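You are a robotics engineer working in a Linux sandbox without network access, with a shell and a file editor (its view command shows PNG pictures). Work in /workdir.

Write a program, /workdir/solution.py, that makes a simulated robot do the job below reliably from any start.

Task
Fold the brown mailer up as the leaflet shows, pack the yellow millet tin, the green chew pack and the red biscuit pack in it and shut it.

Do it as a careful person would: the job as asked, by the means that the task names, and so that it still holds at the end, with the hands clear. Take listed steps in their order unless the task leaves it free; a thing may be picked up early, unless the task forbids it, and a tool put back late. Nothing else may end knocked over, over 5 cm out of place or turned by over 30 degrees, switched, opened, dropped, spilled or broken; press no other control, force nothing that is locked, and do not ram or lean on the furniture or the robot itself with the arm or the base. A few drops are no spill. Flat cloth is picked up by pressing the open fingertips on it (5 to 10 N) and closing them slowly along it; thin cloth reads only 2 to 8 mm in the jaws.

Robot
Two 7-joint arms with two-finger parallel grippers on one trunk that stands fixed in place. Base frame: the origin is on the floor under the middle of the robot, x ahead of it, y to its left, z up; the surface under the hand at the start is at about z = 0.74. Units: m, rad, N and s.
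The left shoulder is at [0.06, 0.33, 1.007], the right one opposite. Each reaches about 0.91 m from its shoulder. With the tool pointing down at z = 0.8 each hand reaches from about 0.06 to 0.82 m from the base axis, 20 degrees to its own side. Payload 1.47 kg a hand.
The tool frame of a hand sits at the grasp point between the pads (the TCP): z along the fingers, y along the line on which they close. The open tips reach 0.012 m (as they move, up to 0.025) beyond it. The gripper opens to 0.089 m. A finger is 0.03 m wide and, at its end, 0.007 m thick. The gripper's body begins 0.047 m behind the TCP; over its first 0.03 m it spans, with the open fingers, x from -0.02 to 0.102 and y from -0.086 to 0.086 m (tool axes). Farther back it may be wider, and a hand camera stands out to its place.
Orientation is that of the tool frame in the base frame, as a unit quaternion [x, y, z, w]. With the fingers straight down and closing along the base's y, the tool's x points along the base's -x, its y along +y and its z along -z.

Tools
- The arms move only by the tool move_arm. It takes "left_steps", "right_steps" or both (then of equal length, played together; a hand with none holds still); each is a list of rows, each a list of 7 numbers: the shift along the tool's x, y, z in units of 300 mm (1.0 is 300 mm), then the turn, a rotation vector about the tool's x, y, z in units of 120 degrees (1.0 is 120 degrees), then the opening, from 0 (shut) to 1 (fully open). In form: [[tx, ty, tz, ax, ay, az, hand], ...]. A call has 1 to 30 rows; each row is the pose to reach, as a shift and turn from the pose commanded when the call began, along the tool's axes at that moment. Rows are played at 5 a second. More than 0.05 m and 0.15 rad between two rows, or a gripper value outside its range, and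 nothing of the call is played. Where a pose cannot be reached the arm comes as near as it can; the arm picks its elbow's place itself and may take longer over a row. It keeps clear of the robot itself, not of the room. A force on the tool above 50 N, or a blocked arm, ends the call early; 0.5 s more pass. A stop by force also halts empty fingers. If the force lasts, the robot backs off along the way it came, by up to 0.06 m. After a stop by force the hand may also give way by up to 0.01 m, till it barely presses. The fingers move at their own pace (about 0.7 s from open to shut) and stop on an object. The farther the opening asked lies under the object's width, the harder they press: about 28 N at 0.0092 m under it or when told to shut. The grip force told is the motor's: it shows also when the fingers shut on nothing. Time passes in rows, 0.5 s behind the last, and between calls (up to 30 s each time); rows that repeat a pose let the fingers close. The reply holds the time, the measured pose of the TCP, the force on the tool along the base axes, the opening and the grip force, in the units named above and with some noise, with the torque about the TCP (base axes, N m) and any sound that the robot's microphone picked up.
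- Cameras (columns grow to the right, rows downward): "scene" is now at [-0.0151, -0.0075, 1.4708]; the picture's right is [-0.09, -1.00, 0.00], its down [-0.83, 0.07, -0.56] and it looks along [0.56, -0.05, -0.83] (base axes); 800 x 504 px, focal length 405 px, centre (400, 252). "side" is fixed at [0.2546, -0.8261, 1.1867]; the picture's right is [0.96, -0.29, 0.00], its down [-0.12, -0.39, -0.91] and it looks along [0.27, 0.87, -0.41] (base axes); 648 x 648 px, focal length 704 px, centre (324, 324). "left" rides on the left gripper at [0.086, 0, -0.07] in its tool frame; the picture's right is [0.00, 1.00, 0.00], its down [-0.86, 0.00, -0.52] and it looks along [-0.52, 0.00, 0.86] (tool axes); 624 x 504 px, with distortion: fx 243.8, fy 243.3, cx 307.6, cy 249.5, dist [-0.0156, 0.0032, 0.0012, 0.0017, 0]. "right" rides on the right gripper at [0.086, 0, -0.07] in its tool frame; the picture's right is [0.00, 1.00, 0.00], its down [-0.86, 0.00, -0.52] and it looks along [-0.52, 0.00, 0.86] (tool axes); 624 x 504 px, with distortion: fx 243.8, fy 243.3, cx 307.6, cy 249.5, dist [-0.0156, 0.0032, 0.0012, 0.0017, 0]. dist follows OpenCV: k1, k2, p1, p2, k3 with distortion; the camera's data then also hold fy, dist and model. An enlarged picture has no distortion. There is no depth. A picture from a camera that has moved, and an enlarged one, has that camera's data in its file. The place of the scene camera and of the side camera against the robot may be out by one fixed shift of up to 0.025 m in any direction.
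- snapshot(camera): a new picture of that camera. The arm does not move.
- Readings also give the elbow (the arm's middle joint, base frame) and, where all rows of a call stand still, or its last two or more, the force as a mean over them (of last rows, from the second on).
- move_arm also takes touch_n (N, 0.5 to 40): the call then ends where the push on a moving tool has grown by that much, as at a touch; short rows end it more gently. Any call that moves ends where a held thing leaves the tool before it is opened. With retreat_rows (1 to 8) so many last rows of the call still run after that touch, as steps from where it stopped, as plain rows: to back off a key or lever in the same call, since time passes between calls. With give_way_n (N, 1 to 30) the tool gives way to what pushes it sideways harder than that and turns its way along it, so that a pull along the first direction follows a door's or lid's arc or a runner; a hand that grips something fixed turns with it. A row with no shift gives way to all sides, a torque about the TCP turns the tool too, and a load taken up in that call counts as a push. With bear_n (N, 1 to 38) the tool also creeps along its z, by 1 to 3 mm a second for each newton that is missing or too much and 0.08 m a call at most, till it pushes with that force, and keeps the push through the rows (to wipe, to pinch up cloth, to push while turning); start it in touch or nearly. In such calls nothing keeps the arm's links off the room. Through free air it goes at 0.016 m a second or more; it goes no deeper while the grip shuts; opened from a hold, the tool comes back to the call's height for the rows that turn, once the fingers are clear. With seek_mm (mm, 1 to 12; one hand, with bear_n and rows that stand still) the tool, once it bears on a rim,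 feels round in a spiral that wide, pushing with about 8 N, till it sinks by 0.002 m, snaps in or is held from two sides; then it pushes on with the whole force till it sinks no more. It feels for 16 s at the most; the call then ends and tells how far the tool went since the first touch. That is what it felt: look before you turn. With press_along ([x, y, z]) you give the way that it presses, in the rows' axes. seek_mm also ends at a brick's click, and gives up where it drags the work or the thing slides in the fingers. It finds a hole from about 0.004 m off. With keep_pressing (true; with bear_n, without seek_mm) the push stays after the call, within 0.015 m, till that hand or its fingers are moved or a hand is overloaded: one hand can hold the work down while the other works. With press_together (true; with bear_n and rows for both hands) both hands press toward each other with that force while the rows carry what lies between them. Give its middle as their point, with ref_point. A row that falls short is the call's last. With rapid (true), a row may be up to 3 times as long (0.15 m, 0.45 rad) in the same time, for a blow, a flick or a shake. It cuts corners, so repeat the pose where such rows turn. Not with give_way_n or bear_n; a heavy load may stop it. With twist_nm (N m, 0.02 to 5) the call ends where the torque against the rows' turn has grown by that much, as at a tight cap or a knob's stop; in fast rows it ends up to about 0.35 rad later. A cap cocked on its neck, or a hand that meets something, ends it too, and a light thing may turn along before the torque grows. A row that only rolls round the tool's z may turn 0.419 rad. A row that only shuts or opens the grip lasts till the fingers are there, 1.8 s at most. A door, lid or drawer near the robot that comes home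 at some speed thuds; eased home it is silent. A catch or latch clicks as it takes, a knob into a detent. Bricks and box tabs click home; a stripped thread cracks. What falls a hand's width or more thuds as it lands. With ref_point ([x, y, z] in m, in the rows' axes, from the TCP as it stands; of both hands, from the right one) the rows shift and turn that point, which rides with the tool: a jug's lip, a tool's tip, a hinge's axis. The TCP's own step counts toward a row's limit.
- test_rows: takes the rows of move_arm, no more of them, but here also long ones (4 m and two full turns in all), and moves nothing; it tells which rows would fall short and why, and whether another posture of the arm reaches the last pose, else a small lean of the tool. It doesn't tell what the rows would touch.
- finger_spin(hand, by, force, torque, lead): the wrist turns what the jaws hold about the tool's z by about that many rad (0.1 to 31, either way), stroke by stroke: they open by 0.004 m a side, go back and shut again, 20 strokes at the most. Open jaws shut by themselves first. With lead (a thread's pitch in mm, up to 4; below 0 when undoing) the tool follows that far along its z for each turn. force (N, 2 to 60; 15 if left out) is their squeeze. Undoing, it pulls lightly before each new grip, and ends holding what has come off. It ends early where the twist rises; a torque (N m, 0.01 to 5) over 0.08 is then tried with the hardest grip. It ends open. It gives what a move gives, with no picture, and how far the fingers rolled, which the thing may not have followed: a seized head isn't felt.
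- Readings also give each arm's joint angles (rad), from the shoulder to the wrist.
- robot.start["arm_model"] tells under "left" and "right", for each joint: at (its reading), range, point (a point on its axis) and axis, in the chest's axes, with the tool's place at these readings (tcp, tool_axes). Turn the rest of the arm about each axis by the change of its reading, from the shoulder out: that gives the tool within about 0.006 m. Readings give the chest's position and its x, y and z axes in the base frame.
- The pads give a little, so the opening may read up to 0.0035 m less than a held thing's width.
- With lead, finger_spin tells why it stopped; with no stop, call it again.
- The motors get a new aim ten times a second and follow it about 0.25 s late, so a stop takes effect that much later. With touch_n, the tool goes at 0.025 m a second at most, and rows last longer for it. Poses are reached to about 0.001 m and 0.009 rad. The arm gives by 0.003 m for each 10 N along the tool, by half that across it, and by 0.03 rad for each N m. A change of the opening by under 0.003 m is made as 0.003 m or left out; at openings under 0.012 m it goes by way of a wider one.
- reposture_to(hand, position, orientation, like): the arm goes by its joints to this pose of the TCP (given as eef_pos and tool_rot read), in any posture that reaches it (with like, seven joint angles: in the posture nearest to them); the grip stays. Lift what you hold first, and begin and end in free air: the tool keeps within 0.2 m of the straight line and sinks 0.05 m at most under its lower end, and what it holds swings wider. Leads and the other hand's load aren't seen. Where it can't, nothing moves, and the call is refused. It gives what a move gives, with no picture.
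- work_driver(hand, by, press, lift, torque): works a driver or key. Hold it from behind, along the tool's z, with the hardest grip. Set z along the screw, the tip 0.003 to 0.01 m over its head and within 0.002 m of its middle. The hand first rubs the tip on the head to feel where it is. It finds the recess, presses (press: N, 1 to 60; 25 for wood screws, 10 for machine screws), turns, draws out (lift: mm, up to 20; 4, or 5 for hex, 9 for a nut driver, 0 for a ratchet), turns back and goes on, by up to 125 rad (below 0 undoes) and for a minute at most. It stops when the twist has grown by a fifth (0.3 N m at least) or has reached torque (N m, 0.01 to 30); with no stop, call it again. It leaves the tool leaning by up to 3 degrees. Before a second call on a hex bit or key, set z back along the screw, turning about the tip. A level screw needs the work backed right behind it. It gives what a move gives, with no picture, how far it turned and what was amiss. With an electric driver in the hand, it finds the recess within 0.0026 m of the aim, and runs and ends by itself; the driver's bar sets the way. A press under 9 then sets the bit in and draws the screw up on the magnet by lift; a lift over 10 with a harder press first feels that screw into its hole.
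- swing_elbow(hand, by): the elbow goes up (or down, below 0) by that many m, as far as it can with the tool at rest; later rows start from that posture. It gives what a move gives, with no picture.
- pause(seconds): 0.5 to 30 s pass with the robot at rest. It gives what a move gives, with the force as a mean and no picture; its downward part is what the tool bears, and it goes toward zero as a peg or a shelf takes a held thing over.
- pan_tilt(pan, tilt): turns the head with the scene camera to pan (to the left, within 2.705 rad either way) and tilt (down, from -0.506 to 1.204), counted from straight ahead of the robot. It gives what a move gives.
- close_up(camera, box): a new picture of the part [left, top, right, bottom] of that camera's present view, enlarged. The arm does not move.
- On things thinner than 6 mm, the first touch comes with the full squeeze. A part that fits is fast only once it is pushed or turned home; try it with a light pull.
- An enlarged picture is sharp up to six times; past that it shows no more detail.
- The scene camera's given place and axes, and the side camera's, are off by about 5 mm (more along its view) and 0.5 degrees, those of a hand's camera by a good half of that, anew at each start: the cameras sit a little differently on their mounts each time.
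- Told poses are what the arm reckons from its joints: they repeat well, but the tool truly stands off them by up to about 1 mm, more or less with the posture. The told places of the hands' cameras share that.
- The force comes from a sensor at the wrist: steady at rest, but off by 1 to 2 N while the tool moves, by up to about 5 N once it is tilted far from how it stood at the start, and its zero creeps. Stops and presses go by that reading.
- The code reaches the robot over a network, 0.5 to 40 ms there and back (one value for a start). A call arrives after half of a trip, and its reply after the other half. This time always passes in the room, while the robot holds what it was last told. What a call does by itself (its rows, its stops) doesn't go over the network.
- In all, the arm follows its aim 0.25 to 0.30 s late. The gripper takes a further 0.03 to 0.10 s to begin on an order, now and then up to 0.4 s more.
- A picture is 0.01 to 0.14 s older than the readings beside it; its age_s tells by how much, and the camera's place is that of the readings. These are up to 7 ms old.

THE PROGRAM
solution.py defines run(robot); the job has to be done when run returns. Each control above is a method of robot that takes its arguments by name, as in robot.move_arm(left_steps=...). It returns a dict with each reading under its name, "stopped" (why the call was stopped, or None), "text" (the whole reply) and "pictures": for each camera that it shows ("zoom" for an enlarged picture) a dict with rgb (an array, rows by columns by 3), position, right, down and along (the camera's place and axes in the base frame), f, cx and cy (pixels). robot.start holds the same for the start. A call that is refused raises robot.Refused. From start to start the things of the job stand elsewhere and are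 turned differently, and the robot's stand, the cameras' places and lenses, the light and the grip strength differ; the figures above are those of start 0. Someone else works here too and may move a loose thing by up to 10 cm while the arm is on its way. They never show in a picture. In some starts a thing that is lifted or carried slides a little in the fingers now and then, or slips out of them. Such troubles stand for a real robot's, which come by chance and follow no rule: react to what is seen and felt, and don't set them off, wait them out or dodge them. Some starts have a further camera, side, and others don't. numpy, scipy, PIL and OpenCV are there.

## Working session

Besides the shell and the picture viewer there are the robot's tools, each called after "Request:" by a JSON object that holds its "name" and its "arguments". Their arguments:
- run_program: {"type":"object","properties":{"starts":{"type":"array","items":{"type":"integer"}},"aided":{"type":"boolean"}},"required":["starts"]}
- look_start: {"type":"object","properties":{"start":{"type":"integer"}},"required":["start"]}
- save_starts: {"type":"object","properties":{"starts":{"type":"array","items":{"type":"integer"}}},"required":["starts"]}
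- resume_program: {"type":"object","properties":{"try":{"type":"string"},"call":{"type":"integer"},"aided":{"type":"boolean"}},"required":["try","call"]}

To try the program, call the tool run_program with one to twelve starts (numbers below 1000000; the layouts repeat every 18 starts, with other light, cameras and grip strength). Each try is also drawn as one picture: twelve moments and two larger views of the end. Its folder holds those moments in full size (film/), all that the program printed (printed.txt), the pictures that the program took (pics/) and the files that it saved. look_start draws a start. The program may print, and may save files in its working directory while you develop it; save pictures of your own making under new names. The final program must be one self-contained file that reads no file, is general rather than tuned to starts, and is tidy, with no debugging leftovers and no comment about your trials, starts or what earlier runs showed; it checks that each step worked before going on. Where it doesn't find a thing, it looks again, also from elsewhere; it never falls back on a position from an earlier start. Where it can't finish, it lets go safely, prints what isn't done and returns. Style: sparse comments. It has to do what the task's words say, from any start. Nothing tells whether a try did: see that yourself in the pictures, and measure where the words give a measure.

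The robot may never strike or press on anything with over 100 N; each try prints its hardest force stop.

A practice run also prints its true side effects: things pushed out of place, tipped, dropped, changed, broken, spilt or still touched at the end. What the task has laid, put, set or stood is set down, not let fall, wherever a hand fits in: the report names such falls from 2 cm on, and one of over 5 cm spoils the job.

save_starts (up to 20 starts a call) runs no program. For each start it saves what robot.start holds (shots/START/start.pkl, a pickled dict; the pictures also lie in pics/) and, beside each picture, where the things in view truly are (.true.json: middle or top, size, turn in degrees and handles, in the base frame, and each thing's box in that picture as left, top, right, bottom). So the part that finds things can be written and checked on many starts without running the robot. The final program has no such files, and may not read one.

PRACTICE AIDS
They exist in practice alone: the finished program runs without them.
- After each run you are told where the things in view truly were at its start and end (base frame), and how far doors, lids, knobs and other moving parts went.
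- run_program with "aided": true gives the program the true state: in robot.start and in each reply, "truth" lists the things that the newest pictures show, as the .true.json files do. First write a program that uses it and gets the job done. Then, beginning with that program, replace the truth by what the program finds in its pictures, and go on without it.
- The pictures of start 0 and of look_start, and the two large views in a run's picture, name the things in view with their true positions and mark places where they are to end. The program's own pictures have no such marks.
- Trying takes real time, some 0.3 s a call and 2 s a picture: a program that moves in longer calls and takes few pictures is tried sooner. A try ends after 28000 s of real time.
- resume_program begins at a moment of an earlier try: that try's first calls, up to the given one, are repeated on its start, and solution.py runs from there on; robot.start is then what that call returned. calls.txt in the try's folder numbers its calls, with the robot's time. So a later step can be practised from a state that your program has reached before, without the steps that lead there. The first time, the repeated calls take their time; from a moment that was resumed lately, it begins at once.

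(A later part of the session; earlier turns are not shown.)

```bash
cd /workdir; ls; cat mk.sh; for f in src/*.py; do echo "=== $f"; cat $f; done
```

```text
dev
geo.py
mk.sh
pics
runs
shots
solution.py
src
start0
summ.py
#!/bin/bash
cd /workdir
if [ -n "$1" ]; then cat src/*.py dev/model.py dev/harness.py "$@" > solution.py; else cat src/*.py > solution.py; fi
python3 -m py_compile solution.py && wc -l solution.py
=== src/10_head.py
"""Fold the roll-end mailer, pack the three goods in it and shut it.

Lengths are mm and angles degrees. The mailer's frame has its origin on the table under the middle
of the floor panel, x to the right as seen from the front wall, y toward the lid and z up.
"""
import cv2
import numpy as np
from scipy.spatial.transform import Rotation

RIGHT, LEFT = 1, -1
NAME = {RIGHT: "right", LEFT: "left"}
TABLE = 740.0
SPAN = 88.9
HALF = 1.45
FINGER = 5.5


class Failed(Exception):
    pass


def cos(a):
    return np.cos(np.radians(a))


def sin(a):
    return np.sin(np.radians(a))


def wrap(a):
    return (a + 180.0) % 360.0 - 180.0


def turn(axis, a):
    return Rotation.from_rotvec(np.radians(a) * np.asarray(axis, float)).as_matrix()


def rz(a):
    return turn((0, 0, 1), a)


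def vec(*v):
    return np.array(v, float)

=== src/20_motion.py

# A pose is [x, y, z of the point between the fingertips, heading of the hand camera (not wrapped),
# lean of the hand toward x, lean toward y, opening].
def attitude(cam, lean_x=0.0, lean_y=0.0):
    return turn((-lean_y, lean_x, 0), 1.0) @ rz(cam) @ np.diag([1.0, -1.0, -1.0])


def tip_reach(opening):
    return np.sqrt(55.0 ** 2 - (opening / 2 - 9.0) ** 2) - 29.9


def pose(at, cam, lean=(0, 0), opening=0.0, point=(0, 0, 0)):
    """The pose that puts a point of the tool, given from between the fingertips, at a place."""
    return vec(*(vec(*at) - attitude(cam, *lean) @ vec(*point)), cam, *lean, opening)


def lowest(p):
    """How far the lowest fingertip corner lies under the point of the pose."""
    axes = attitude(*p[3:6])
    return abs(axes[2, 0]) * 15.0 + abs(axes[2, 1]) * (p[6] / 2 + FINGER)


def moved(p, dx=0.0, dy=0.0, dz=0.0, opening=None):
    q = p + vec(dx, dy, dz, 0, 0, 0, 0)
    q[6] = p[6] if opening is None else opening
    return q


class Frame:
    """A frame on the table. With side LEFT it is mirrored, so that one plan serves both ends."""

    def __init__(self, x=0.0, y=0.0, yaw=-90.0, side=RIGHT):
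        self.origin, self.yaw, self.side = vec(x, y, TABLE), -90.0 + wrap(yaw + 90.0), side
        self.axes = rz(yaw) @ np.diag([side, 1.0, 1.0])

    def of(self, side):
        return Frame(*self.origin[:2], self.yaw, side)

    def heading(self, cam):
        return cam if self.side == RIGHT else -180.0 - cam

    def to_base(self, p):
        lean = self.axes[:2, :2] @ p[4:6]
        return vec(*(self.origin + self.axes @ p[:3]), self.heading(p[3]) + self.yaw, *lean, p[6])

    def from_base(self, p):
        lean = self.axes[:2, :2].T @ p[4:6]
        return vec(*self.local(p[:3]), self.heading(p[3] - self.yaw), *lean, p[6])

    def local(self, points):
        return (np.asarray(points) - self.origin) @ self.axes

    def world(self, points):
        return np.asarray(points) @ self.axes.T + self.origin


class Hand:
    def __init__(self, rig, side):
        self.rig, self.side, self.name = rig, side, NAME[side]
        self.aim = vec(0, 0, 0, -180, 0, 0, 0)
        self.aim = self.measured()
        self.zero = np.zeros(3)

    def read(self, key):
        return np.array(self.rig.reply[f"{self.name}_{key}"], float)

    def width(self):
        return 1000.0 * float(self.read("width"))

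    def measured(self):
        axes = Rotation.from_quat(self.read("tool_rot")).as_matrix()
        back = -axes[:, 2]
        tilt = np.degrees(np.arctan2(np.hypot(*back[:2]), back[2]))
        lean = back[:2] / max(np.hypot(*back[:2]), 1e-9) * tilt
        x = turn((-lean[1], lean[0], 0), -1.0) @ axes[:, 0]
        cam = self.aim[3] + wrap(np.degrees(np.arctan2(x[1], x[0])) - self.aim[3])
        tip = 1000.0 * self.read("eef_pos") - back * tip_reach(self.width())
        return vec(*tip, cam, *lean, self.width())

    def tare(self):
        self.zero = self.read("ft_force")

    def force(self, frame):
        return (self.read("ft_force") - self.zero) @ frame.axes

    def at(self, frame):
        return frame.from_base(self.aim)

    def felt(self, frame):
        return frame.from_base(self.measured())

    def go(self, frame, *poses, step=30.0, settle=0, **options):
        return self.rig.move(frame, {self: poses}, step, settle, **options)


class Rig:
    def __init__(self, robot):
        self.robot, self.reply = robot, robot.start
        self.hands = {side: Hand(self, side) for side in (RIGHT, LEFT)}

    @staticmethod
    def tcp(p):
        axes = attitude(*p[3:6])
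        return p[:3] - axes[:, 2] * tip_reach(p[6]), axes

    def move(self, frame, plans, step=30.0, settle=0, **options):
        """Lead hands through lists of poses of equal length. False if the call was stopped."""
        hands = list(plans)
        last = [h.aim for h in hands]
        path = []
        for goals in zip(*(plans[h] for h in hands)):
            goals = [frame.to_base(g) for g in goals]
            need = max(max(np.linalg.norm((g - p)[:3]) / step, np.abs((g - p)[3:6]).sum() / 7.5,
                           abs((g - p)[6]) / 25.0) for g, p in zip(goals, last))
            n = max(1, int(np.ceil(need - 1e-6)))
            path += [[p + (g - p) * (k + 1) / n for g, p in zip(goals, last)] for k in range(n)]
            last = goals
        path += [last] * settle
        for start in range(0, len(path), 30):
            if not self.play(hands, path[start:start + 30], options):
                return False
        return True

    def play(self, hands, path, options):
        steps = {}
        for i, hand in enumerate(hands):
            place, axes = self.tcp(hand.aim)
            rows = []
            for p in (row[i] for row in path):
                to, rot = self.tcp(p)
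                spin = Rotation.from_matrix(axes.T @ rot).as_rotvec(degrees=True)
                rows.append([*((to - place) @ axes / 300.0), *(spin / 120.0), np.clip(p[6] / SPAN, 0, 1)])
            steps[f"{hand.name}_steps"] = np.array(rows).tolist()
        self.reply = self.robot.move_arm(**steps, **options)
        for hand, p in zip(hands, path[-1]):
            hand.aim = p
        if self.reply["stopped"]:
            for hand in self.hands.values():
                hand.aim = hand.measured()
        return not self.reply["stopped"]

=== src/30_blank.py

def blank_panels():
    """name: (parent, point on the hinge, direction away from the hinge, outline), lying flat."""
    def both(half):
        return half + [(-x, y) for x, y in reversed(half)]

    ear = [(95, 59.5), (145, 59.5), (148, 62.5), (148, 106), (123, 118.5), (95, 120)]
    wing = [(87.4, 124.5), (98, 126), (110, 131.5), (123, 141), (135, 155), (145, 170), (145, 206), (87.4, 226)]
    notch = [(11, -122.3), (9.5, -116.8), (5.5, -112.8), (0.1, -111.3)]
    flap = [(83, 232), (83, 270), (81.3, 278.4), (76.6, 285.6), (69.4, 290.3), (61, 292)]
    panels = {
        "floor": (None, (0, 0), (0, 0), both([(98.3, -56.3), (98.3, 56.3)])),
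        "front": ("floor", (0, -56.3), (0, -1), both([(96.3, -56.3), (96.3, -122.3)] + notch)),
        "back": ("floor", (0, 56.3), (0, 1), both([(96.3, 56.3), (96.3, 122.8)])),
        "lid": ("back", (0, 122.8), (0, 1), both([(88, 122.8), (88, 232)])),
        "flap": ("lid", (0, 232), (0, 1), both(flap)),
    }
    for s in (RIGHT, LEFT):
        for name, parent, hinge, outline in (
                ("front ear", "front", 95, [(x, -y) for x, y in ear]),
                ("back ear", "back", 95, ear),
                ("wing", "lid", 87.4, wing),
                ("outer", "floor", 98.3, [(98.3, -57.8), (164.4, -57.8), (164.4, 57.8), (98.3, 57.8)]),
                ("top", ("outer", s), 164.4, [(164.4, -54.3), (171, -54.3), (171, 54.3), (164.4, 54.3)]),
                ("inner", ("top", s), 171, [(171, -54.3), (236, -51.5), (236, 51.5), (171, 54.3)])):
            panels[name, s] = (parent, (s * hinge, 0), (s, 0), [(s * x, y) for x, y in outline])
    return panels


PANELS = blank_panels()


def placements(angles):
    """Rotation and shift that take each panel from the flat blank to its place at these fold angles."""
    out = {}
    for name, (parent, hinge, away, _) in PANELS.items():
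        rot, shift = out.get(parent, (np.eye(3), np.zeros(3)))
        fold = turn((away[1], -away[0], 0), angles.get(name, 0.0))
        pivot = vec(*hinge, HALF)
        out[name] = rot @ fold, shift + rot @ (pivot - fold @ pivot)
    return out
```

```bash
cd /workdir; cat dev/model.py dev/harness.py; cat dev/e6.py; ls runs dev
```

```text
import numpy as np
from scipy.spatial.transform import Rotation as _R
_AM={'left':{'at':[0.75032,-0.27838,-0.09966,2.03418,-0.02793,1.38492,-2.48133],'point':[[0.06,0.33,0.0],[0.06,0.33,0.0],[0.0011,0.3849,0.2817],[0.0414,0.3545,0.2961],[0.32,0.1411,0.3088],[0.32,0.1411,0.3088],[0.38,0.0946,0.2118]],'axis':[[0.0,0.0,-1.0],[0.6819,0.7314,0.0],[0.201,-0.1874,-0.9615],[0.6086,0.793,-0.0273],[-0.7765,0.6023,0.1851],[0.6129,0.7901,0.0002],[0.0002,-0.0003,1.0]],'tcp':[0.38,0.0946,0.062]},
'right':{'at':[1.32296,-0.70337,-0.73688,2.12564,-0.44942,1.57603,-2.42653],'point':[[0.06,-0.33,0.0],[0.06,-0.33,0.0],[0.0135,-0.5137,0.2234],[0.055,-0.4936,0.2486],[0.3354,-0.2947,0.3202],[0.3354,-0.2947,0.3202],[0.3928,-0.2449,0.2232]],'axis':[[0.0,0.0,1.0],[-0.9695,0.2452,0.0],[-0.1586,-0.6271,0.7626],[-0.5923,0.6784,0.4347],[0.755,0.6557,0.0054],[-0.6557,0.755,0.0003],[-0.0001,0.0003,-1.0]],'tcp':[0.3927,-0.2448,0.0735]}}
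def fk(h,q):
    m=_AM[h]; R=np.eye(3); t=np.zeros(3); P=[]; A=[]
    for i in range(7):
        p=np.array(m['point'][i])*1000+[0,0,1007]; a=np.array(m['axis'][i]); a=a/np.linalg.norm(a)
        P.append(R@p+t); A.append(R@a)
        Ri=_R.from_rotvec(a*(q[i]-m['at'][i])).as_matrix(); t=t+R@(p-Ri@p); R=R@Ri
    return np.array(P),np.array(A),R@(np.array(m['tcp'])*1000+[0,0,1007])+t,R@np.diag([-1.,1,-1])
def capsules(h,q):
    P,A,tcp,R=fk(h,q); f=A[4]*np.sign(A[4]@(P[4]-P[3])); w=P[6]-R[:,2]*97
    return [(P[3],P[4]-f*170,55),(P[4]-f*170,P[4],50),(P[4]-A[5]*35,P[4]+A[5]*35,48),(P[4],w,42),(w,P[6],42),(P[1],P[2],65)]
def _box(x0,x1,y0,y1,z0,z1,x2=None,d=4.):
    n=lambda a,b:np.linspace(a,b,max(2,int(abs(b-a)/d)+2))
    X,Y,Z=np.meshgrid(n(x0,x1),n(y0,y1),n(z0,z1),indexing='ij'); m=np.ones(X.shape,bool); m[1:-1,1:-1,1:-1]=False
    if x2: X=X*(x2+(1-x2)*(Z-z0)/(z1-z0))
    return np.stack([X[m],Y[m],Z[m]],1)
def _bar(a,b,r,hx):
    a,b=np.array(a,float),np.array(b,float); L=np.linalg.norm(b-a); u=(b-a)/L; v=np.array([-u[1],u[0]])
    B=_box(-hx,hx,-r,r,-r*0.7,L+r*0.7); yz=a+B[:,1:2]*v+B[:,2:3]*u
    return np.c_[B[:,0],yz]
_cache={}
def hand_cloud(o):
    k=int(round(o))
    if k not in _cache:
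        w=k/2; t=np.sqrt(55**2-(w-9)**2)-29.9; parts={}
        tips=[];fing=[]
        for s in (1,-1):
            tips.append(_box(-15,15,w,w+6,t-40,t,d=3)*[1,s,1]); tips.append(_box(-8,8,w+6,w+13,t-40,t-10,d=3)*[1,s,1])
            ko=np.array([w+26,t-61]); d=ko-[35,-91]; d/=np.linalg.norm(d); el=np.array([35,-91])+d*46+np.array([d[1],-d[0]])*20
            fing+= [b*[1,s,1] for b in (_bar((w+11,t-46),ko,6,8),_bar((w+11,t-46),(20,-76),6,14),_bar(ko,el,6,6),_bar(el,(35,-91),6,6))]
        parts['tip']=np.vstack(tips); parts['link']=np.vstack(fing)
        parts['body']=np.vstack([_box(-25,25,-52,52,-150,-47,38/25,6),_box(-57,-34,-18,18,-121,-83,d=6)])
        parts['cam']=np.vstack([_box(76,106,-13,13,-100,-64,d=6),np.linspace((35,0,-128),(85,0,-92),12)])
        a=np.linspace(0,6.28,30); parts['wrist']=np.array([(39*np.cos(b),39*np.sin(b),z) for b in a for z in np.arange(-250,-145,10)])
        _cache[k]=parts
    return _cache[k]
from scipy.spatial import cKDTree
def cloud(p):
    c,R=Rig.tcp(p); return {k:v@R.T+c for k,v in hand_cloud(max(p[6],0)).items()}
def hand_hand(p,q):
    A,B=cloud(p),cloud(q); T=cKDTree(np.vstack(list(B.values())))
    return min((T.query(v)[0].min(),k) for k,v in A.items())
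def _seg(P,a,b):
    t=np.clip((P-a)@(b-a)/max((b-a)@(b-a),1e-9),0,1); return np.linalg.norm(P-a-t[:,None]*(b-a),axis=1)
def arm_arm(qs,ps):
    C={h:capsules(h,qs[h]) for h in qs}; best=1e9; low=1e9
    for h,o in (('left','right'),('right','left')):
        H=np.vstack(list(cloud(ps[o]).values()))
        for a,b,r in C[h]:
            best=min(best,_seg(H,a,b).min()-r); low=min(low,min(a[2],b[2])-r-740)
            for c,d,s in C[o]: best=min(best,_seg(np.linspace(c,d,12),a,b).min()-r-s)
    return best,low
def hand_card(p,frame,angles):
    out={}; C={k:frame.of(RIGHT).local(v) for k,v in cloud(p).items()}
    for name,(R,t) in placements(angles).items():
        poly=np.array(PANELS[name][3],float); a=poly; b=np.roll(poly,-1,0)
        for k,v in C.items():
            L=(v-t)@R; near=np.abs(L[:,2]-HALF)<30
            if not near.any(): continue
            L=L[near]; e=b-a; D=L[:,None,:2]-a; u=np.clip((D*e).sum(2)/(e*e).sum(1),0,1); d=np.linalg.norm(D-u[...,None]*e,axis=2).min(1)
            cr=((a[:,1]>L[:,None,1])!=(b[:,1]>L[:,None,1]))&(L[:,None,0]<a[:,0]+(L[:,None,1]-a[:,1])*e[:,0]/np.where(e[:,1]==0,1e-9,e[:,1]))
            d[cr.sum(1)%2==1]=0
            m=np.hypot(d,np.maximum(np.abs(L[:,2]-HALF)-HALF,0)).min()
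            if m<20: out[(k,name)]=round(float(m),1)
    return out

import pickle, time as _time
np.set_printoptions(precision=1, suppress=True, linewidth=220)
_TN={'front wall':'front','back wall':'back','lid':'lid','tuck flap':'flap'}
for _s,_n in NAME.items():
    for _a,_b in (('front ear','front ear'),('back ear','back ear'),('lid wing','wing'),('outer wall','outer'),('wall top','top'),('inner wall','inner')):
        _TN[f'{_n} {_a}']=(_b,_s)
def short(k): return k if isinstance(k,str) else NAME[k[1]][0].upper()+k[0].replace(' ear','E').replace('front','f').replace('back','b')
class Spy:
    """wraps the robot: keeps the truth, logs odd replies"""
    def __init__(s,robot):
        s._r=robot; s.start=robot.start; s.Refused=robot.Refused; s.th={}; s.ang={}; s.fresh=set(); s.calls=0; s.note(robot.start); s.pics=[]; s.cams={}
    def note(s,r):
        if 'truth' in r:
            s.fresh=set()
            for t in r['truth']:
                s.th[t['name']]=t
                if 'now' in t: k=_TN[t['name'][13:]]; s.ang[k]=t['now']; s.fresh.add(k)
    def __getattr__(s,name):
        f=getattr(s._r,name)
        def call(*a,**k):
            r=f(*a,**k); s.calls+=1; s.note(r)
            if name in('move_arm','pause','reposture_to','swing_elbow'):
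                ex=[l for l in r['text'].split('\n') if not l.startswith(('stops so','time','left_','right_','left joints','right joints','chest','head','truth'))]
                if ex: print(f'  >>#{s.calls}',' | '.join(ex)[:260])
            for n,p in r.get('pictures',{}).items():
                if n in('scene','side'): s.cams[n]=p
            return r
        return call
    def frame(s):
        m=s.th['brown mailer']; A=[[0,0]]; B=[m['centre'][:2]]
        for n,t in s.th.items():
            k=_TN.get(n[13:])
            if k in s.fresh and (k in('front','back') or k[0]=='outer'): A.append(PANELS[k][1]); B.append(t['pivot'][:2])
        A=np.array(A,float); B=np.array(B)*1000; a=A-A.mean(0); b=B-B.mean(0)
        yaw=m['yaw']
        if len(A)>2:
            y2=np.degrees(np.arctan2((a[:,0]*b[:,1]-a[:,1]*b[:,0]).sum(),(a*b).sum())); yaw+=np.clip(wrap(y2-yaw),-0.45,0.45)
        return Frame(*(B.mean(0)-rz(yaw)[:2,:2]@A.mean(0)),yaw)
class Dev:
    def __init__(s,job): s.j=job; s.spy=job.rig.robot
    def say(s,tag='',near=True):
        j=s.j; f=j.frame; spy=s.spy; t=spy.frame(); m=spy.th['brown mailer']
        out=f"#{spy.calls} {tag} d{f.local(t.origin)[:2]}/{wrap(t.yaw-f.yaw):.1f}"+(f" tilt{m['tilt']}" if m.get('tilt') else '')
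        out+=' '+' '.join(f"{short(k)}{'' if k in spy.fresh else '~'}={v:.0f}" for k,v in spy.ang.items() if abs(v)>1.5)
        for h in j.rig.hands.values():
            F=h.force(f)
            if np.abs(F).max()>0.8: out+=f" F{h.name[0]}{F}"
        if near:
            ps={h.name:h.measured() for h in j.rig.hands.values()}; qs={h.name:h.read('joint angles') for h in j.rig.hands.values()}
            hh=hand_hand(ps['left'],ps['right']); aa,low=arm_arm(qs,ps)
            if hh[0]<25: out+=f" !hh{hh[0]:.0f}{hh[1]}"
            if aa<25: out+=f" !aa{aa:.0f}"
            if low<25: out+=f" !low{low:.0f}"
            for n,p in ps.items():
                if abs(qs[n][6])>2.9: out+=f" !q7{n[0]}{qs[n][6]:.1f}"
                c={k:v for k,v in hand_card(p,t,spy.ang).items() if v<8 and k[0]!='tip'}
                if c: out+=f" !{n[0]}:"+','.join(f"{k[0]}-{short(k[1])}{v:.0f}" for k,v in c.items())
                z=min((v[:,2].min()-740,k) for k,v in cloud(p).items() if k!='tip')
                if z[0]<15: out+=f" !{n[0]}z{z[0]:.0f}{z[1]}"
        print(out)
    def shot(s,tag='',cam='side',at=(0,30,70),half=260):
        spy=s.spy; c=spy.cams.get(cam) or spy.start['pictures'].get(cam)
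        if c is None: c=spy.snapshot(camera=cam)['pictures'][cam]
        v=s.j.frame.world(at)/1000-np.array(c['position']); z=v@c['along']
        u=c['cx']+c['f']*(v@c['right'])/z; w=c['cy']+c['f']*(v@c['down'])/z; d=c['f']*half/1000/z
        H,W=c['rgb'].shape[:2]; e=d*H/W
        r=spy.close_up(camera=cam,box=[int(max(0,u-d)),int(max(0,w-e)),int(min(W,u+d)),int(min(H,w+e))])
        im=r['pictures']['zoom']['rgb']; im=cv2.resize(im,(int(im.shape[1]*420/im.shape[0]),420),interpolation=cv2.INTER_AREA)
        im=((im/255.)**0.8*255).astype('u1'); cv2.putText(im,f'{spy.calls} {tag}',(4,16),0,0.55,(255,255,0),2); spy.pics.append(im)
        rows=[[]]
        for p in spy.pics[-12:]:
            if sum(q.shape[1] for q in rows[-1])+p.shape[1]>1760: rows.append([])
            rows[-1].append(p)
        W=max(sum(q.shape[1] for q in r) for r in rows)
        cv2.imwrite('shots.png',np.vstack([np.pad(np.hstack(r),((0,0),(0,W-sum(q.shape[1] for q in r)),(0,0))) for r in rows])[...,::-1])
def run(robot):
    g=Ex(robot)
    RL=ori(90,165,38)
    X=30; H=(10,35)
    g.go(left=g.P((-50,0,200),ori(0),0));g.go(left=g.P((-50,0,200),ori(90),0))
    g.go(left=g.P((*H,100),RL,0),right=g.P((X,-145,100),ori(180),0))
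    g.go(left=g.P((*H,15),RL,0,low=True))
    g.go(left=g.P((H[0],H[1],0),RL,0,low=True),step=0.005)
    g.servo('left',(0,3,30),6); g.say('hold',['left'])
    def arc(a,r,off=0,X=X): 
        a=np.radians(a); return (X,-56.3-r*np.cos(a)-off*np.sin(a),1.45+r*np.sin(a)-off*np.cos(a))
    def rt(a):
        F=g.F('right'); a=np.radians(a); return np.array([-F[1]*np.cos(a)+F[2]*np.sin(a),-F[1]*np.sin(a)-F[2]*np.cos(a)]).round(1)
    def an(): g.note(g.last); return g.th['brown mailer front wall']['now']
    R=ori(180); o=0; pt=(0,5.5*np.sign(R[1,1]),0); off=1.45
    g.go(right=g.P((X,-130,30),R,o,pt=pt))
    g.go(right=g.P(arc(0,70,off),R,o,pt=pt),step=0.01)
    r=63
    for k in range(4):
        g.go(right=g.P(arc(0,r,off),R,o,pt=pt),step=0.003); r-=(9-rt(0)[0])*0.4
    g.play({'right':[g.P(arc(a,r-min(a,20)*0.1,off+a*0.05),R,o,pt=pt) for a in np.arange(3,55,3)]}); g.say(f'up {rt(54)}')
    g.go(right=g.P(arc(54,85,15),R,o,pt=pt)); print('free',an())
    last=an()
    X=60
    for top in (70,90,110,130,150,165):
        def pose(a): return g.P(arc(a,58,1.5,X),ori(180,-90,max(0,110-a)*0.45),0,pt=pt)
        a0=last-8
        g.go(right=g.P(arc(a0,85,10,X),ori(180,-90,max(0,110-a0)*0.45),0,pt=pt)); g.go(right=pose(a0))
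        g.play({'right':[pose(a) for a in np.linspace(a0,top,10)]}); print(top,'push',an(),rt(top),end=' ')
        g.play({'right':[pose(top)]*10}); print('wait',an(),rt(top),end=' ')
        g.play({'right':[pose(a) for a in np.linspace(top,top-20,5)]}); print('back20',an(),rt(top-20),end=' ')
        g.play({'right':[pose(a) for a in np.linspace(top-20,max(25,top-75),8)]}); print('free',an(),rt(top-75),end=' ')
        robot.pause(seconds=10); g.play({'right':[g.cmd['right']+(0,)]}); last=an(); print('later',last)
    g.shot(); g.say()
dev:
e1.py
e2.py
e3.py
e4.py
e5.py
e6.py
e7.py
harness.py
lib0.py
model.py
mont.py
rect.py
sil.py
tops.py

runs:
002_start0
003_start0
004_start4
005_start4
006_start4
007_start4
008_start16
009_start16
010_start4
011_start4
012_start4
013_start4
014_start4
015_start16
```

View /workdir/start0/pics/000_scene.png

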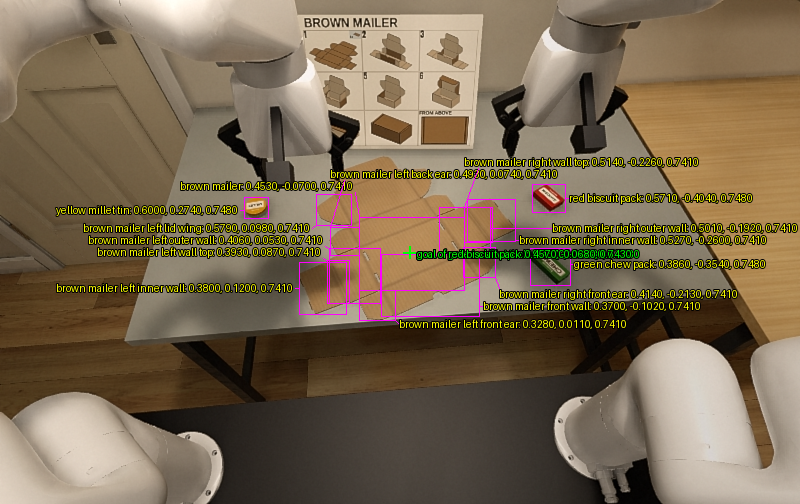

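```bash
cd /workdir; ls pics start0/pics runs/015_start16 runs/015_start16/*; python3 - <<'E'
import json
d=json.load(open('shots/0/pics/000_scene.true.json')) if False else None
import glob
f=glob.glob('shots/0/**/*true.json',recursive=True); print(f)
d=json.load(open([x for x in f if 'scene' in x][0]))
for t in (d if isinstance(d,list) else d.get('things',d)): print(t)
E
```

```text
runs/015_start16/calls.txt
runs/015_start16/film.png
runs/015_start16/grip.pkl
runs/015_start16/printed.txt
runs/015_start16/solution.py

pics:
a.png
m.png
m2.png
rect.png
sheet0.png
sheet1.png
sil.png
tops.png

runs/015_start16:
calls.txt
film
film.png
grip.pkl
pics
printed.txt
solution.py

runs/015_start16/film:
00_0s.png
01_0s.png
02_7s.png
03_7s.png
04_12s.png
05_12s.png
06_19s.png
07_19s.png
08_26s.png
09_26s.png
10_26s.png
11_26s.png

runs/015_start16/pics:
000_left.json
000_left.png
000_right.json
000_right.png
000_scene.json
000_scene.png
000_side.json
000_side.png
005_zoom.json
005_zoom.png
008_zoom.json
008_zoom.png
012_zoom.json
012_zoom.png
015_zoom.json
015_zoom.png
019_zoom.json
019_zoom.png
023_zoom.json
023_zoom.png

start0/pics:
000_left.json
000_left.png
000_right.json
000_right.png
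000_scene.json
000_scene.png
000_side.json
000_side.png
['shots/0/pics/000_side.true.json', 'shots/0/pics/000_scene.true.json', 'shots/0/pics/000_right.true.json', 'shots/0/pics/000_left.true.json']
{'name': 'brown mailer', 'centre': [0.453, -0.07, 0.741], 'size': [0.196, 0.113, 0.003], 'yaw': -69.0, 'tilt': 0, 'foot_top_z': [0.74, 0.743], 'box': [359, 217, 464, 290]}
{'name': 'yellow millet tin', 'centre': [0.6, 0.274, 0.748], 'size': [0.051, 0.051, 0.017], 'yaw': 97.0, 'tilt': 0, 'foot_top_z': [0.74, 0.757], 'box': [244, 197, 268, 218]}
{'name': 'brown mailer inside', 'top': [0.457, -0.068, 0.743], 'size': [0.152, 0.086], 'yaw': -69.0}
{'name': 'green chew pack', 'centre': [0.386, -0.354, 0.748], 'size': [0.075, 0.034, 0.017], 'yaw': 30.0, 'tilt': 0, 'foot_top_z': [0.74, 0.757], 'box': [530, 248, 570, 285]}
{'name': 'red biscuit pack', 'centre': [0.571, -0.404, 0.748], 'size': [0.06, 0.042, 0.017], 'yaw': -151.0, 'tilt': 0, 'foot_top_z': [0.74, 0.757], 'box': [532, 184, 565, 212]}
{'name': 'brown mailer left wall top', 'centre': [0.393, 0.087, 0.741], 'moves': 'turns', 'axis': [0.93, 0.36, 0.0], 'pivot': [0.394, 0.084, 0.741], 'now': 0.0, 'shut_open': [90.0, 0.0], 'box': [327, 260, 349, 303]}
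{'name': 'brown mailer left inner wall', 'centre': [0.38, 0.12, 0.741], 'handles': [[0.371, 0.143, 0.741]], 'moves': 'turns', 'axis': [0.93, 0.36, 0.0], 'pivot': [0.392, 0.09, 0.741], 'now': 0.0, 'shut_open': [90.0, 0.0], 'box': [299, 262, 346, 314]}
{'name': 'brown mailer left outer wall', 'centre': [0.406, 0.053, 0.741], 'moves': 'turns', 'axis': [0.93, 0.36, 0.0], 'pivot': [0.418, 0.022, 0.741], 'now': -0.0, 'shut_open': [90.0, 0.0], 'box': [329, 248, 380, 303]}
{'name': 'brown mailer right front ear', 'centre': [0.414, -0.213, 0.741], 'handles': [[0.425, -0.23, 0.741]], 'moves': 'turns', 'axis': [-0.93, -0.36, 0.0], 'pivot': [0.403, -0.191, 0.741], 'now': -0.0, 'shut_open': [90.0, 0.0], 'box': [463, 247, 495, 277]}
{'name': 'brown mailer left front ear', 'centre': [0.328, 0.011, 0.741], 'handles': [[0.325, 0.03, 0.741]], 'moves': 'turns', 'axis': [0.93, 0.36, 0.0], 'pivot': [0.335, -0.014, 0.741], 'now': -0.0, 'shut_open': [90.0, 0.0], 'box': [359, 290, 395, 320]}
{'name': 'brown mailer left back ear', 'centre': [0.493, 0.074, 0.741], 'handles': [[0.482, 0.091, 0.741]], 'moves': 'turns', 'axis': [0.93, 0.36, 0.0], 'pivot': [0.504, 0.051, 0.741], 'now': 0.0, 'shut_open': [90.0, 0.0], 'box': [330, 227, 359, 255]}
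{'name': 'brown mailer right outer wall', 'centre': [0.501, -0.192, 0.741], 'moves': 'turns', 'axis': [-0.93, -0.36, 0.0], 'pivot': [0.489, -0.161, 0.741], 'now': -0.0, 'shut_open': [90.0, 0.0], 'box': [439, 207, 490, 254]}
{'name': 'brown mailer right wall top', 'centre': [0.514, -0.226, 0.741], 'moves': 'turns', 'axis': [-0.93, -0.36, 0.0], 'pivot': [0.513, -0.223, 0.741], 'now': 0.0, 'shut_open': [90.0, 0.0], 'box': [464, 207, 492, 242]}
{'name': 'brown mailer right inner wall', 'centre': [0.527, -0.26, 0.741], 'handles': [[0.536, -0.283, 0.741]], 'moves': 'turns', 'axis': [-0.93, -0.36, 0.0], 'pivot': [0.515, -0.229, 0.741], 'now': 0.0, 'shut_open': [90.0, 0.0], 'box': [467, 199, 515, 241]}
{'name': 'brown mailer front wall', 'centre': [0.37, -0.102, 0.741], 'moves': 'turns', 'axis': [-0.36, 0.93, 0.0], 'pivot': [0.401, -0.09, 0.741], 'now': 0.0, 'shut_open': [90.0, 0.0], 'box': [381, 254, 479, 316]}
{'name': 'brown mailer left lid wing', 'centre': [0.579, 0.098, 0.741], 'handles': [[0.581, 0.125, 0.741]], 'moves': 'turns', 'axis': [0.93, 0.36, 0.0], 'pivot': [0.586, 0.075, 0.741], 'now': 0.0, 'shut_open': [90.0, 0.0], 'box': [316, 194, 351, 225]}
```

```bash
cd /workdir; ls runs/002_start0 runs/002_start0/pics runs/003_start0/pics; python3 -c "
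from PIL import Image
import glob
for f in sorted(glob.glob('runs/002_start0/pics/*zoom.png')): print(f, Image.open(f).size)"; cat runs/002_start0/calls.txt | cut -c1-200
```

```text
runs/002_start0:
calls.txt
film
film.png
pics
printed.txt
solution.py

runs/002_start0/pics:
000_left.json
000_left.png
000_right.json
000_right.png
000_scene.json
000_scene.png
000_side.json
000_side.png
001_zoom.json
001_zoom.png
002_zoom.json
002_zoom.png
003_zoom.json
003_zoom.png
004_zoom.json
004_zoom.png
005_zoom.json
005_zoom.png
006_zoom.json
006_zoom.png
007_zoom.json
007_zoom.png
008_zoom.json
008_zoom.png
009_zoom.json
009_zoom.png
010_zoom.json
010_zoom.png

runs/003_start0/pics:
000_left.json
000_left.png
000_right.json
000_right.png
000_scene.json
000_scene.png
000_side.json
000_side.png
002_zoom.json
002_zoom.png
003_zoom.json
003_zoom.png
004_zoom.json
004_zoom.png
007_zoom.json
007_zoom.png
011_zoom.json
011_zoom.png
014_zoom.json
014_zoom.png
018_zoom.json
018_zoom.png
021_zoom.json
021_zoom.png
024_zoom.json
024_zoom.png
runs/002_start0/pics/001_zoom.png (800, 504)
runs/002_start0/pics/002_zoom.png (800, 504)
runs/002_start0/pics/003_zoom.png (800, 504)
runs/002_start0/pics/004_zoom.png (800, 504)
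runs/002_start0/pics/005_zoom.png (800, 504)
runs/002_start0/pics/006_zoom.png (800, 504)
runs/002_start0/pics/007_zoom.png (648, 648)
runs/002_start0/pics/008_zoom.png (648, 648)
runs/002_start0/pics/009_zoom.png (648, 648)
runs/002_start0/pics/010_zoom.png (648, 648)
1 0.1 s close_up
2 0.1 s close_up
3 0.1 s close_up
4 0.2 s close_up
5 0.2 s close_up
6 0.2 s close_up
7 0.3 s close_up
8 0.3 s close_up
9 0.3 s close_up
10 0.3 s close_up
```

View /workdir/runs/002_start0/pics/001_zoom.png

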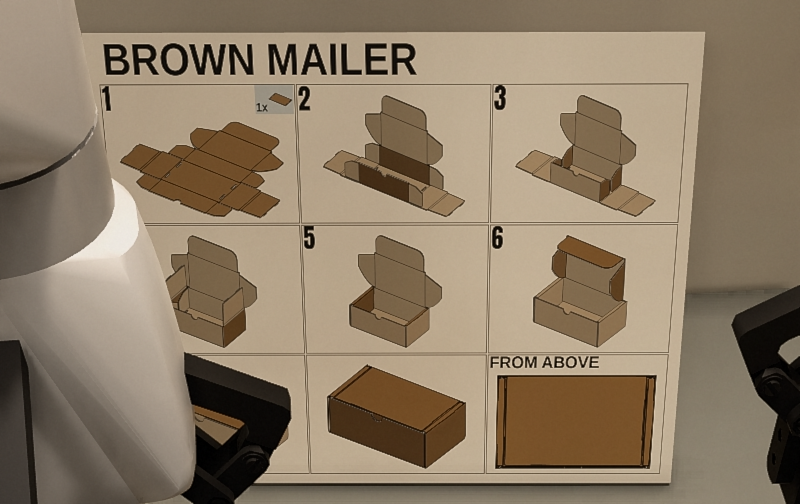

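View /workdir/pics/rect.png

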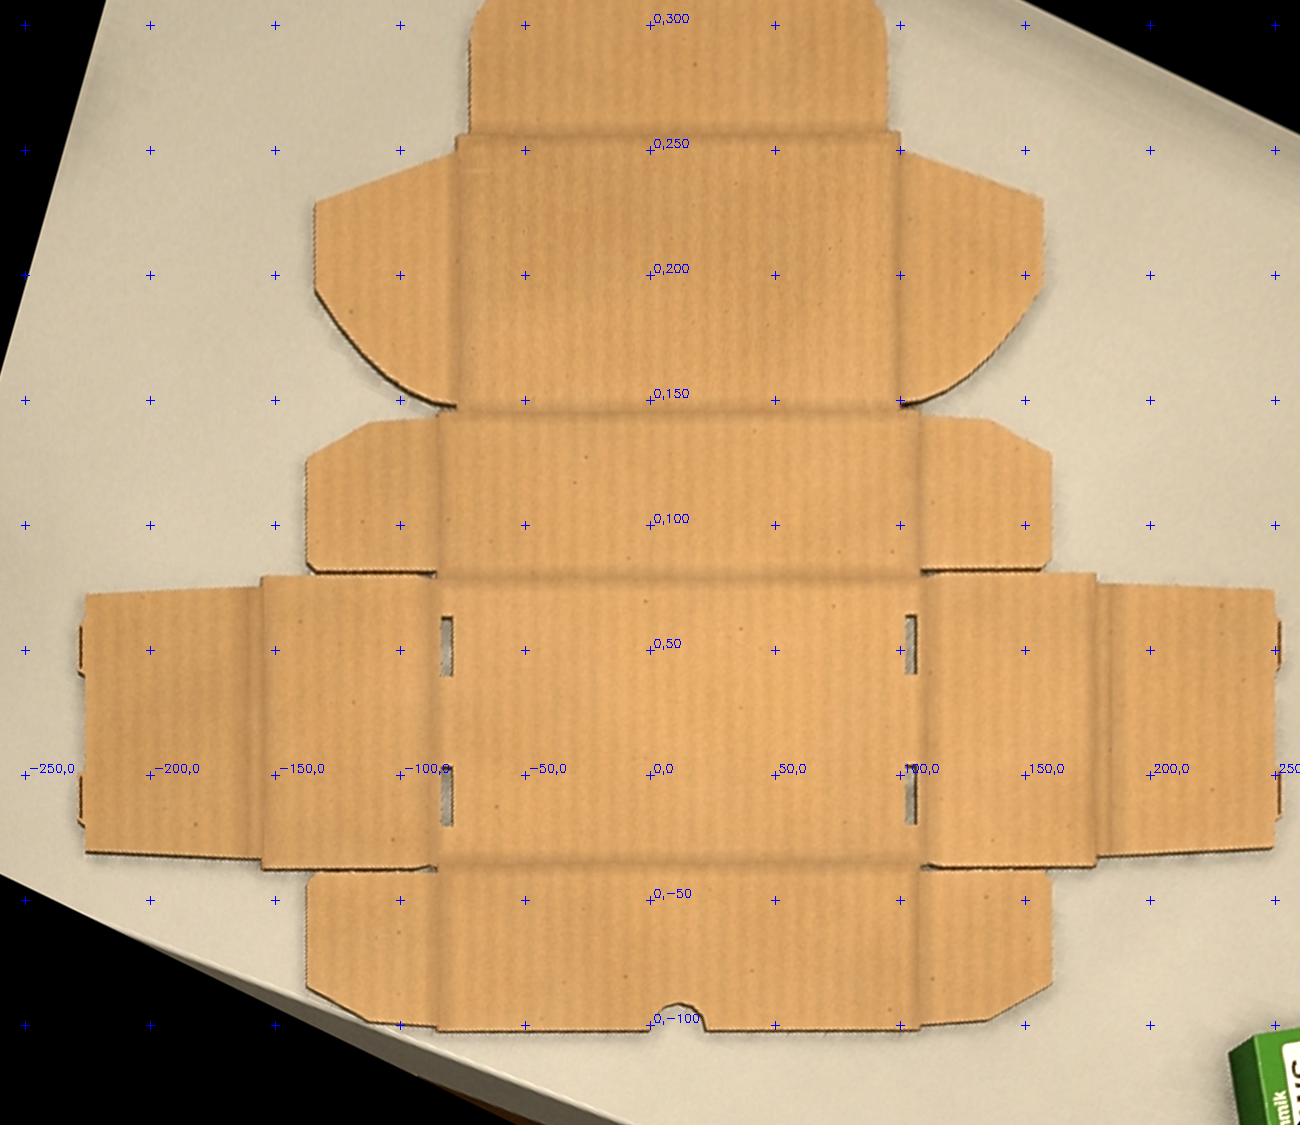

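```bash
cd /workdir; cat dev/tops.py | head -40; python3 - <<'E'
import json,pickle,numpy as np
for s in range(18):
    T={}
    for c in ('left','right','side','scene'):
        for t in json.load(open(f'shots/{s}/pics/000_{c}.true.json')): T[t['name']]=t
    m=T['brown mailer']
    print(s,m['centre'][:2],m['yaw'],' | '.join(f"{n[:3]} {T[n]['centre'][:2]} {T[n]['yaw']:.0f}" for n in ('yellow millet tin','green chew pack','red biscuit pack') if n in T), [n for n in T if not n.startswith(('brown','yellow','green','red'))])
E
```

```text
import pickle,numpy as np,cv2
from PIL import Image
ims=[]
for s in range(18):
    c=pickle.load(open(f'shots/{s}/start.pkl','rb'))['pictures']['scene']
    S=300; ys=np.arange(0.65,-0.65,-1/S); xs=np.arange(1.1,0.2,-1/S); Y,X=np.meshgrid(ys,xs)
    P=np.stack([X,Y,0*X+0.74],-1)-c['position']; z=P@c['along']
    o=cv2.remap(c['rgb'],(c['cx']+c['f']*(P@c['right'])/z).astype('f4'),(c['cy']+c['f']*(P@c['down'])/z).astype('f4'),cv2.INTER_LINEAR)
    for x in np.arange(0.3,1.05,0.1):
        for y in np.arange(-0.6,0.61,0.1): cv2.circle(o,(int((0.65-y)*S),int((1.1-x)*S)),2 if abs(y)<.01 and abs(x-.5)<.01 else 1,(0,0,255),-1)
    cv2.putText(o,str(s),(5,20),0,0.7,(255,255,0),2); ims.append(o)
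Image.fromarray(np.vstack([np.hstack((ims+[0*o]*2)[i*5:i*5+5]) for i in range(4)])).save('pics/tops.png')Traceback (most recent call last):
  File "<stdin>", line 5, in <module>
TypeError: string indices must be integers, not 'str'
```

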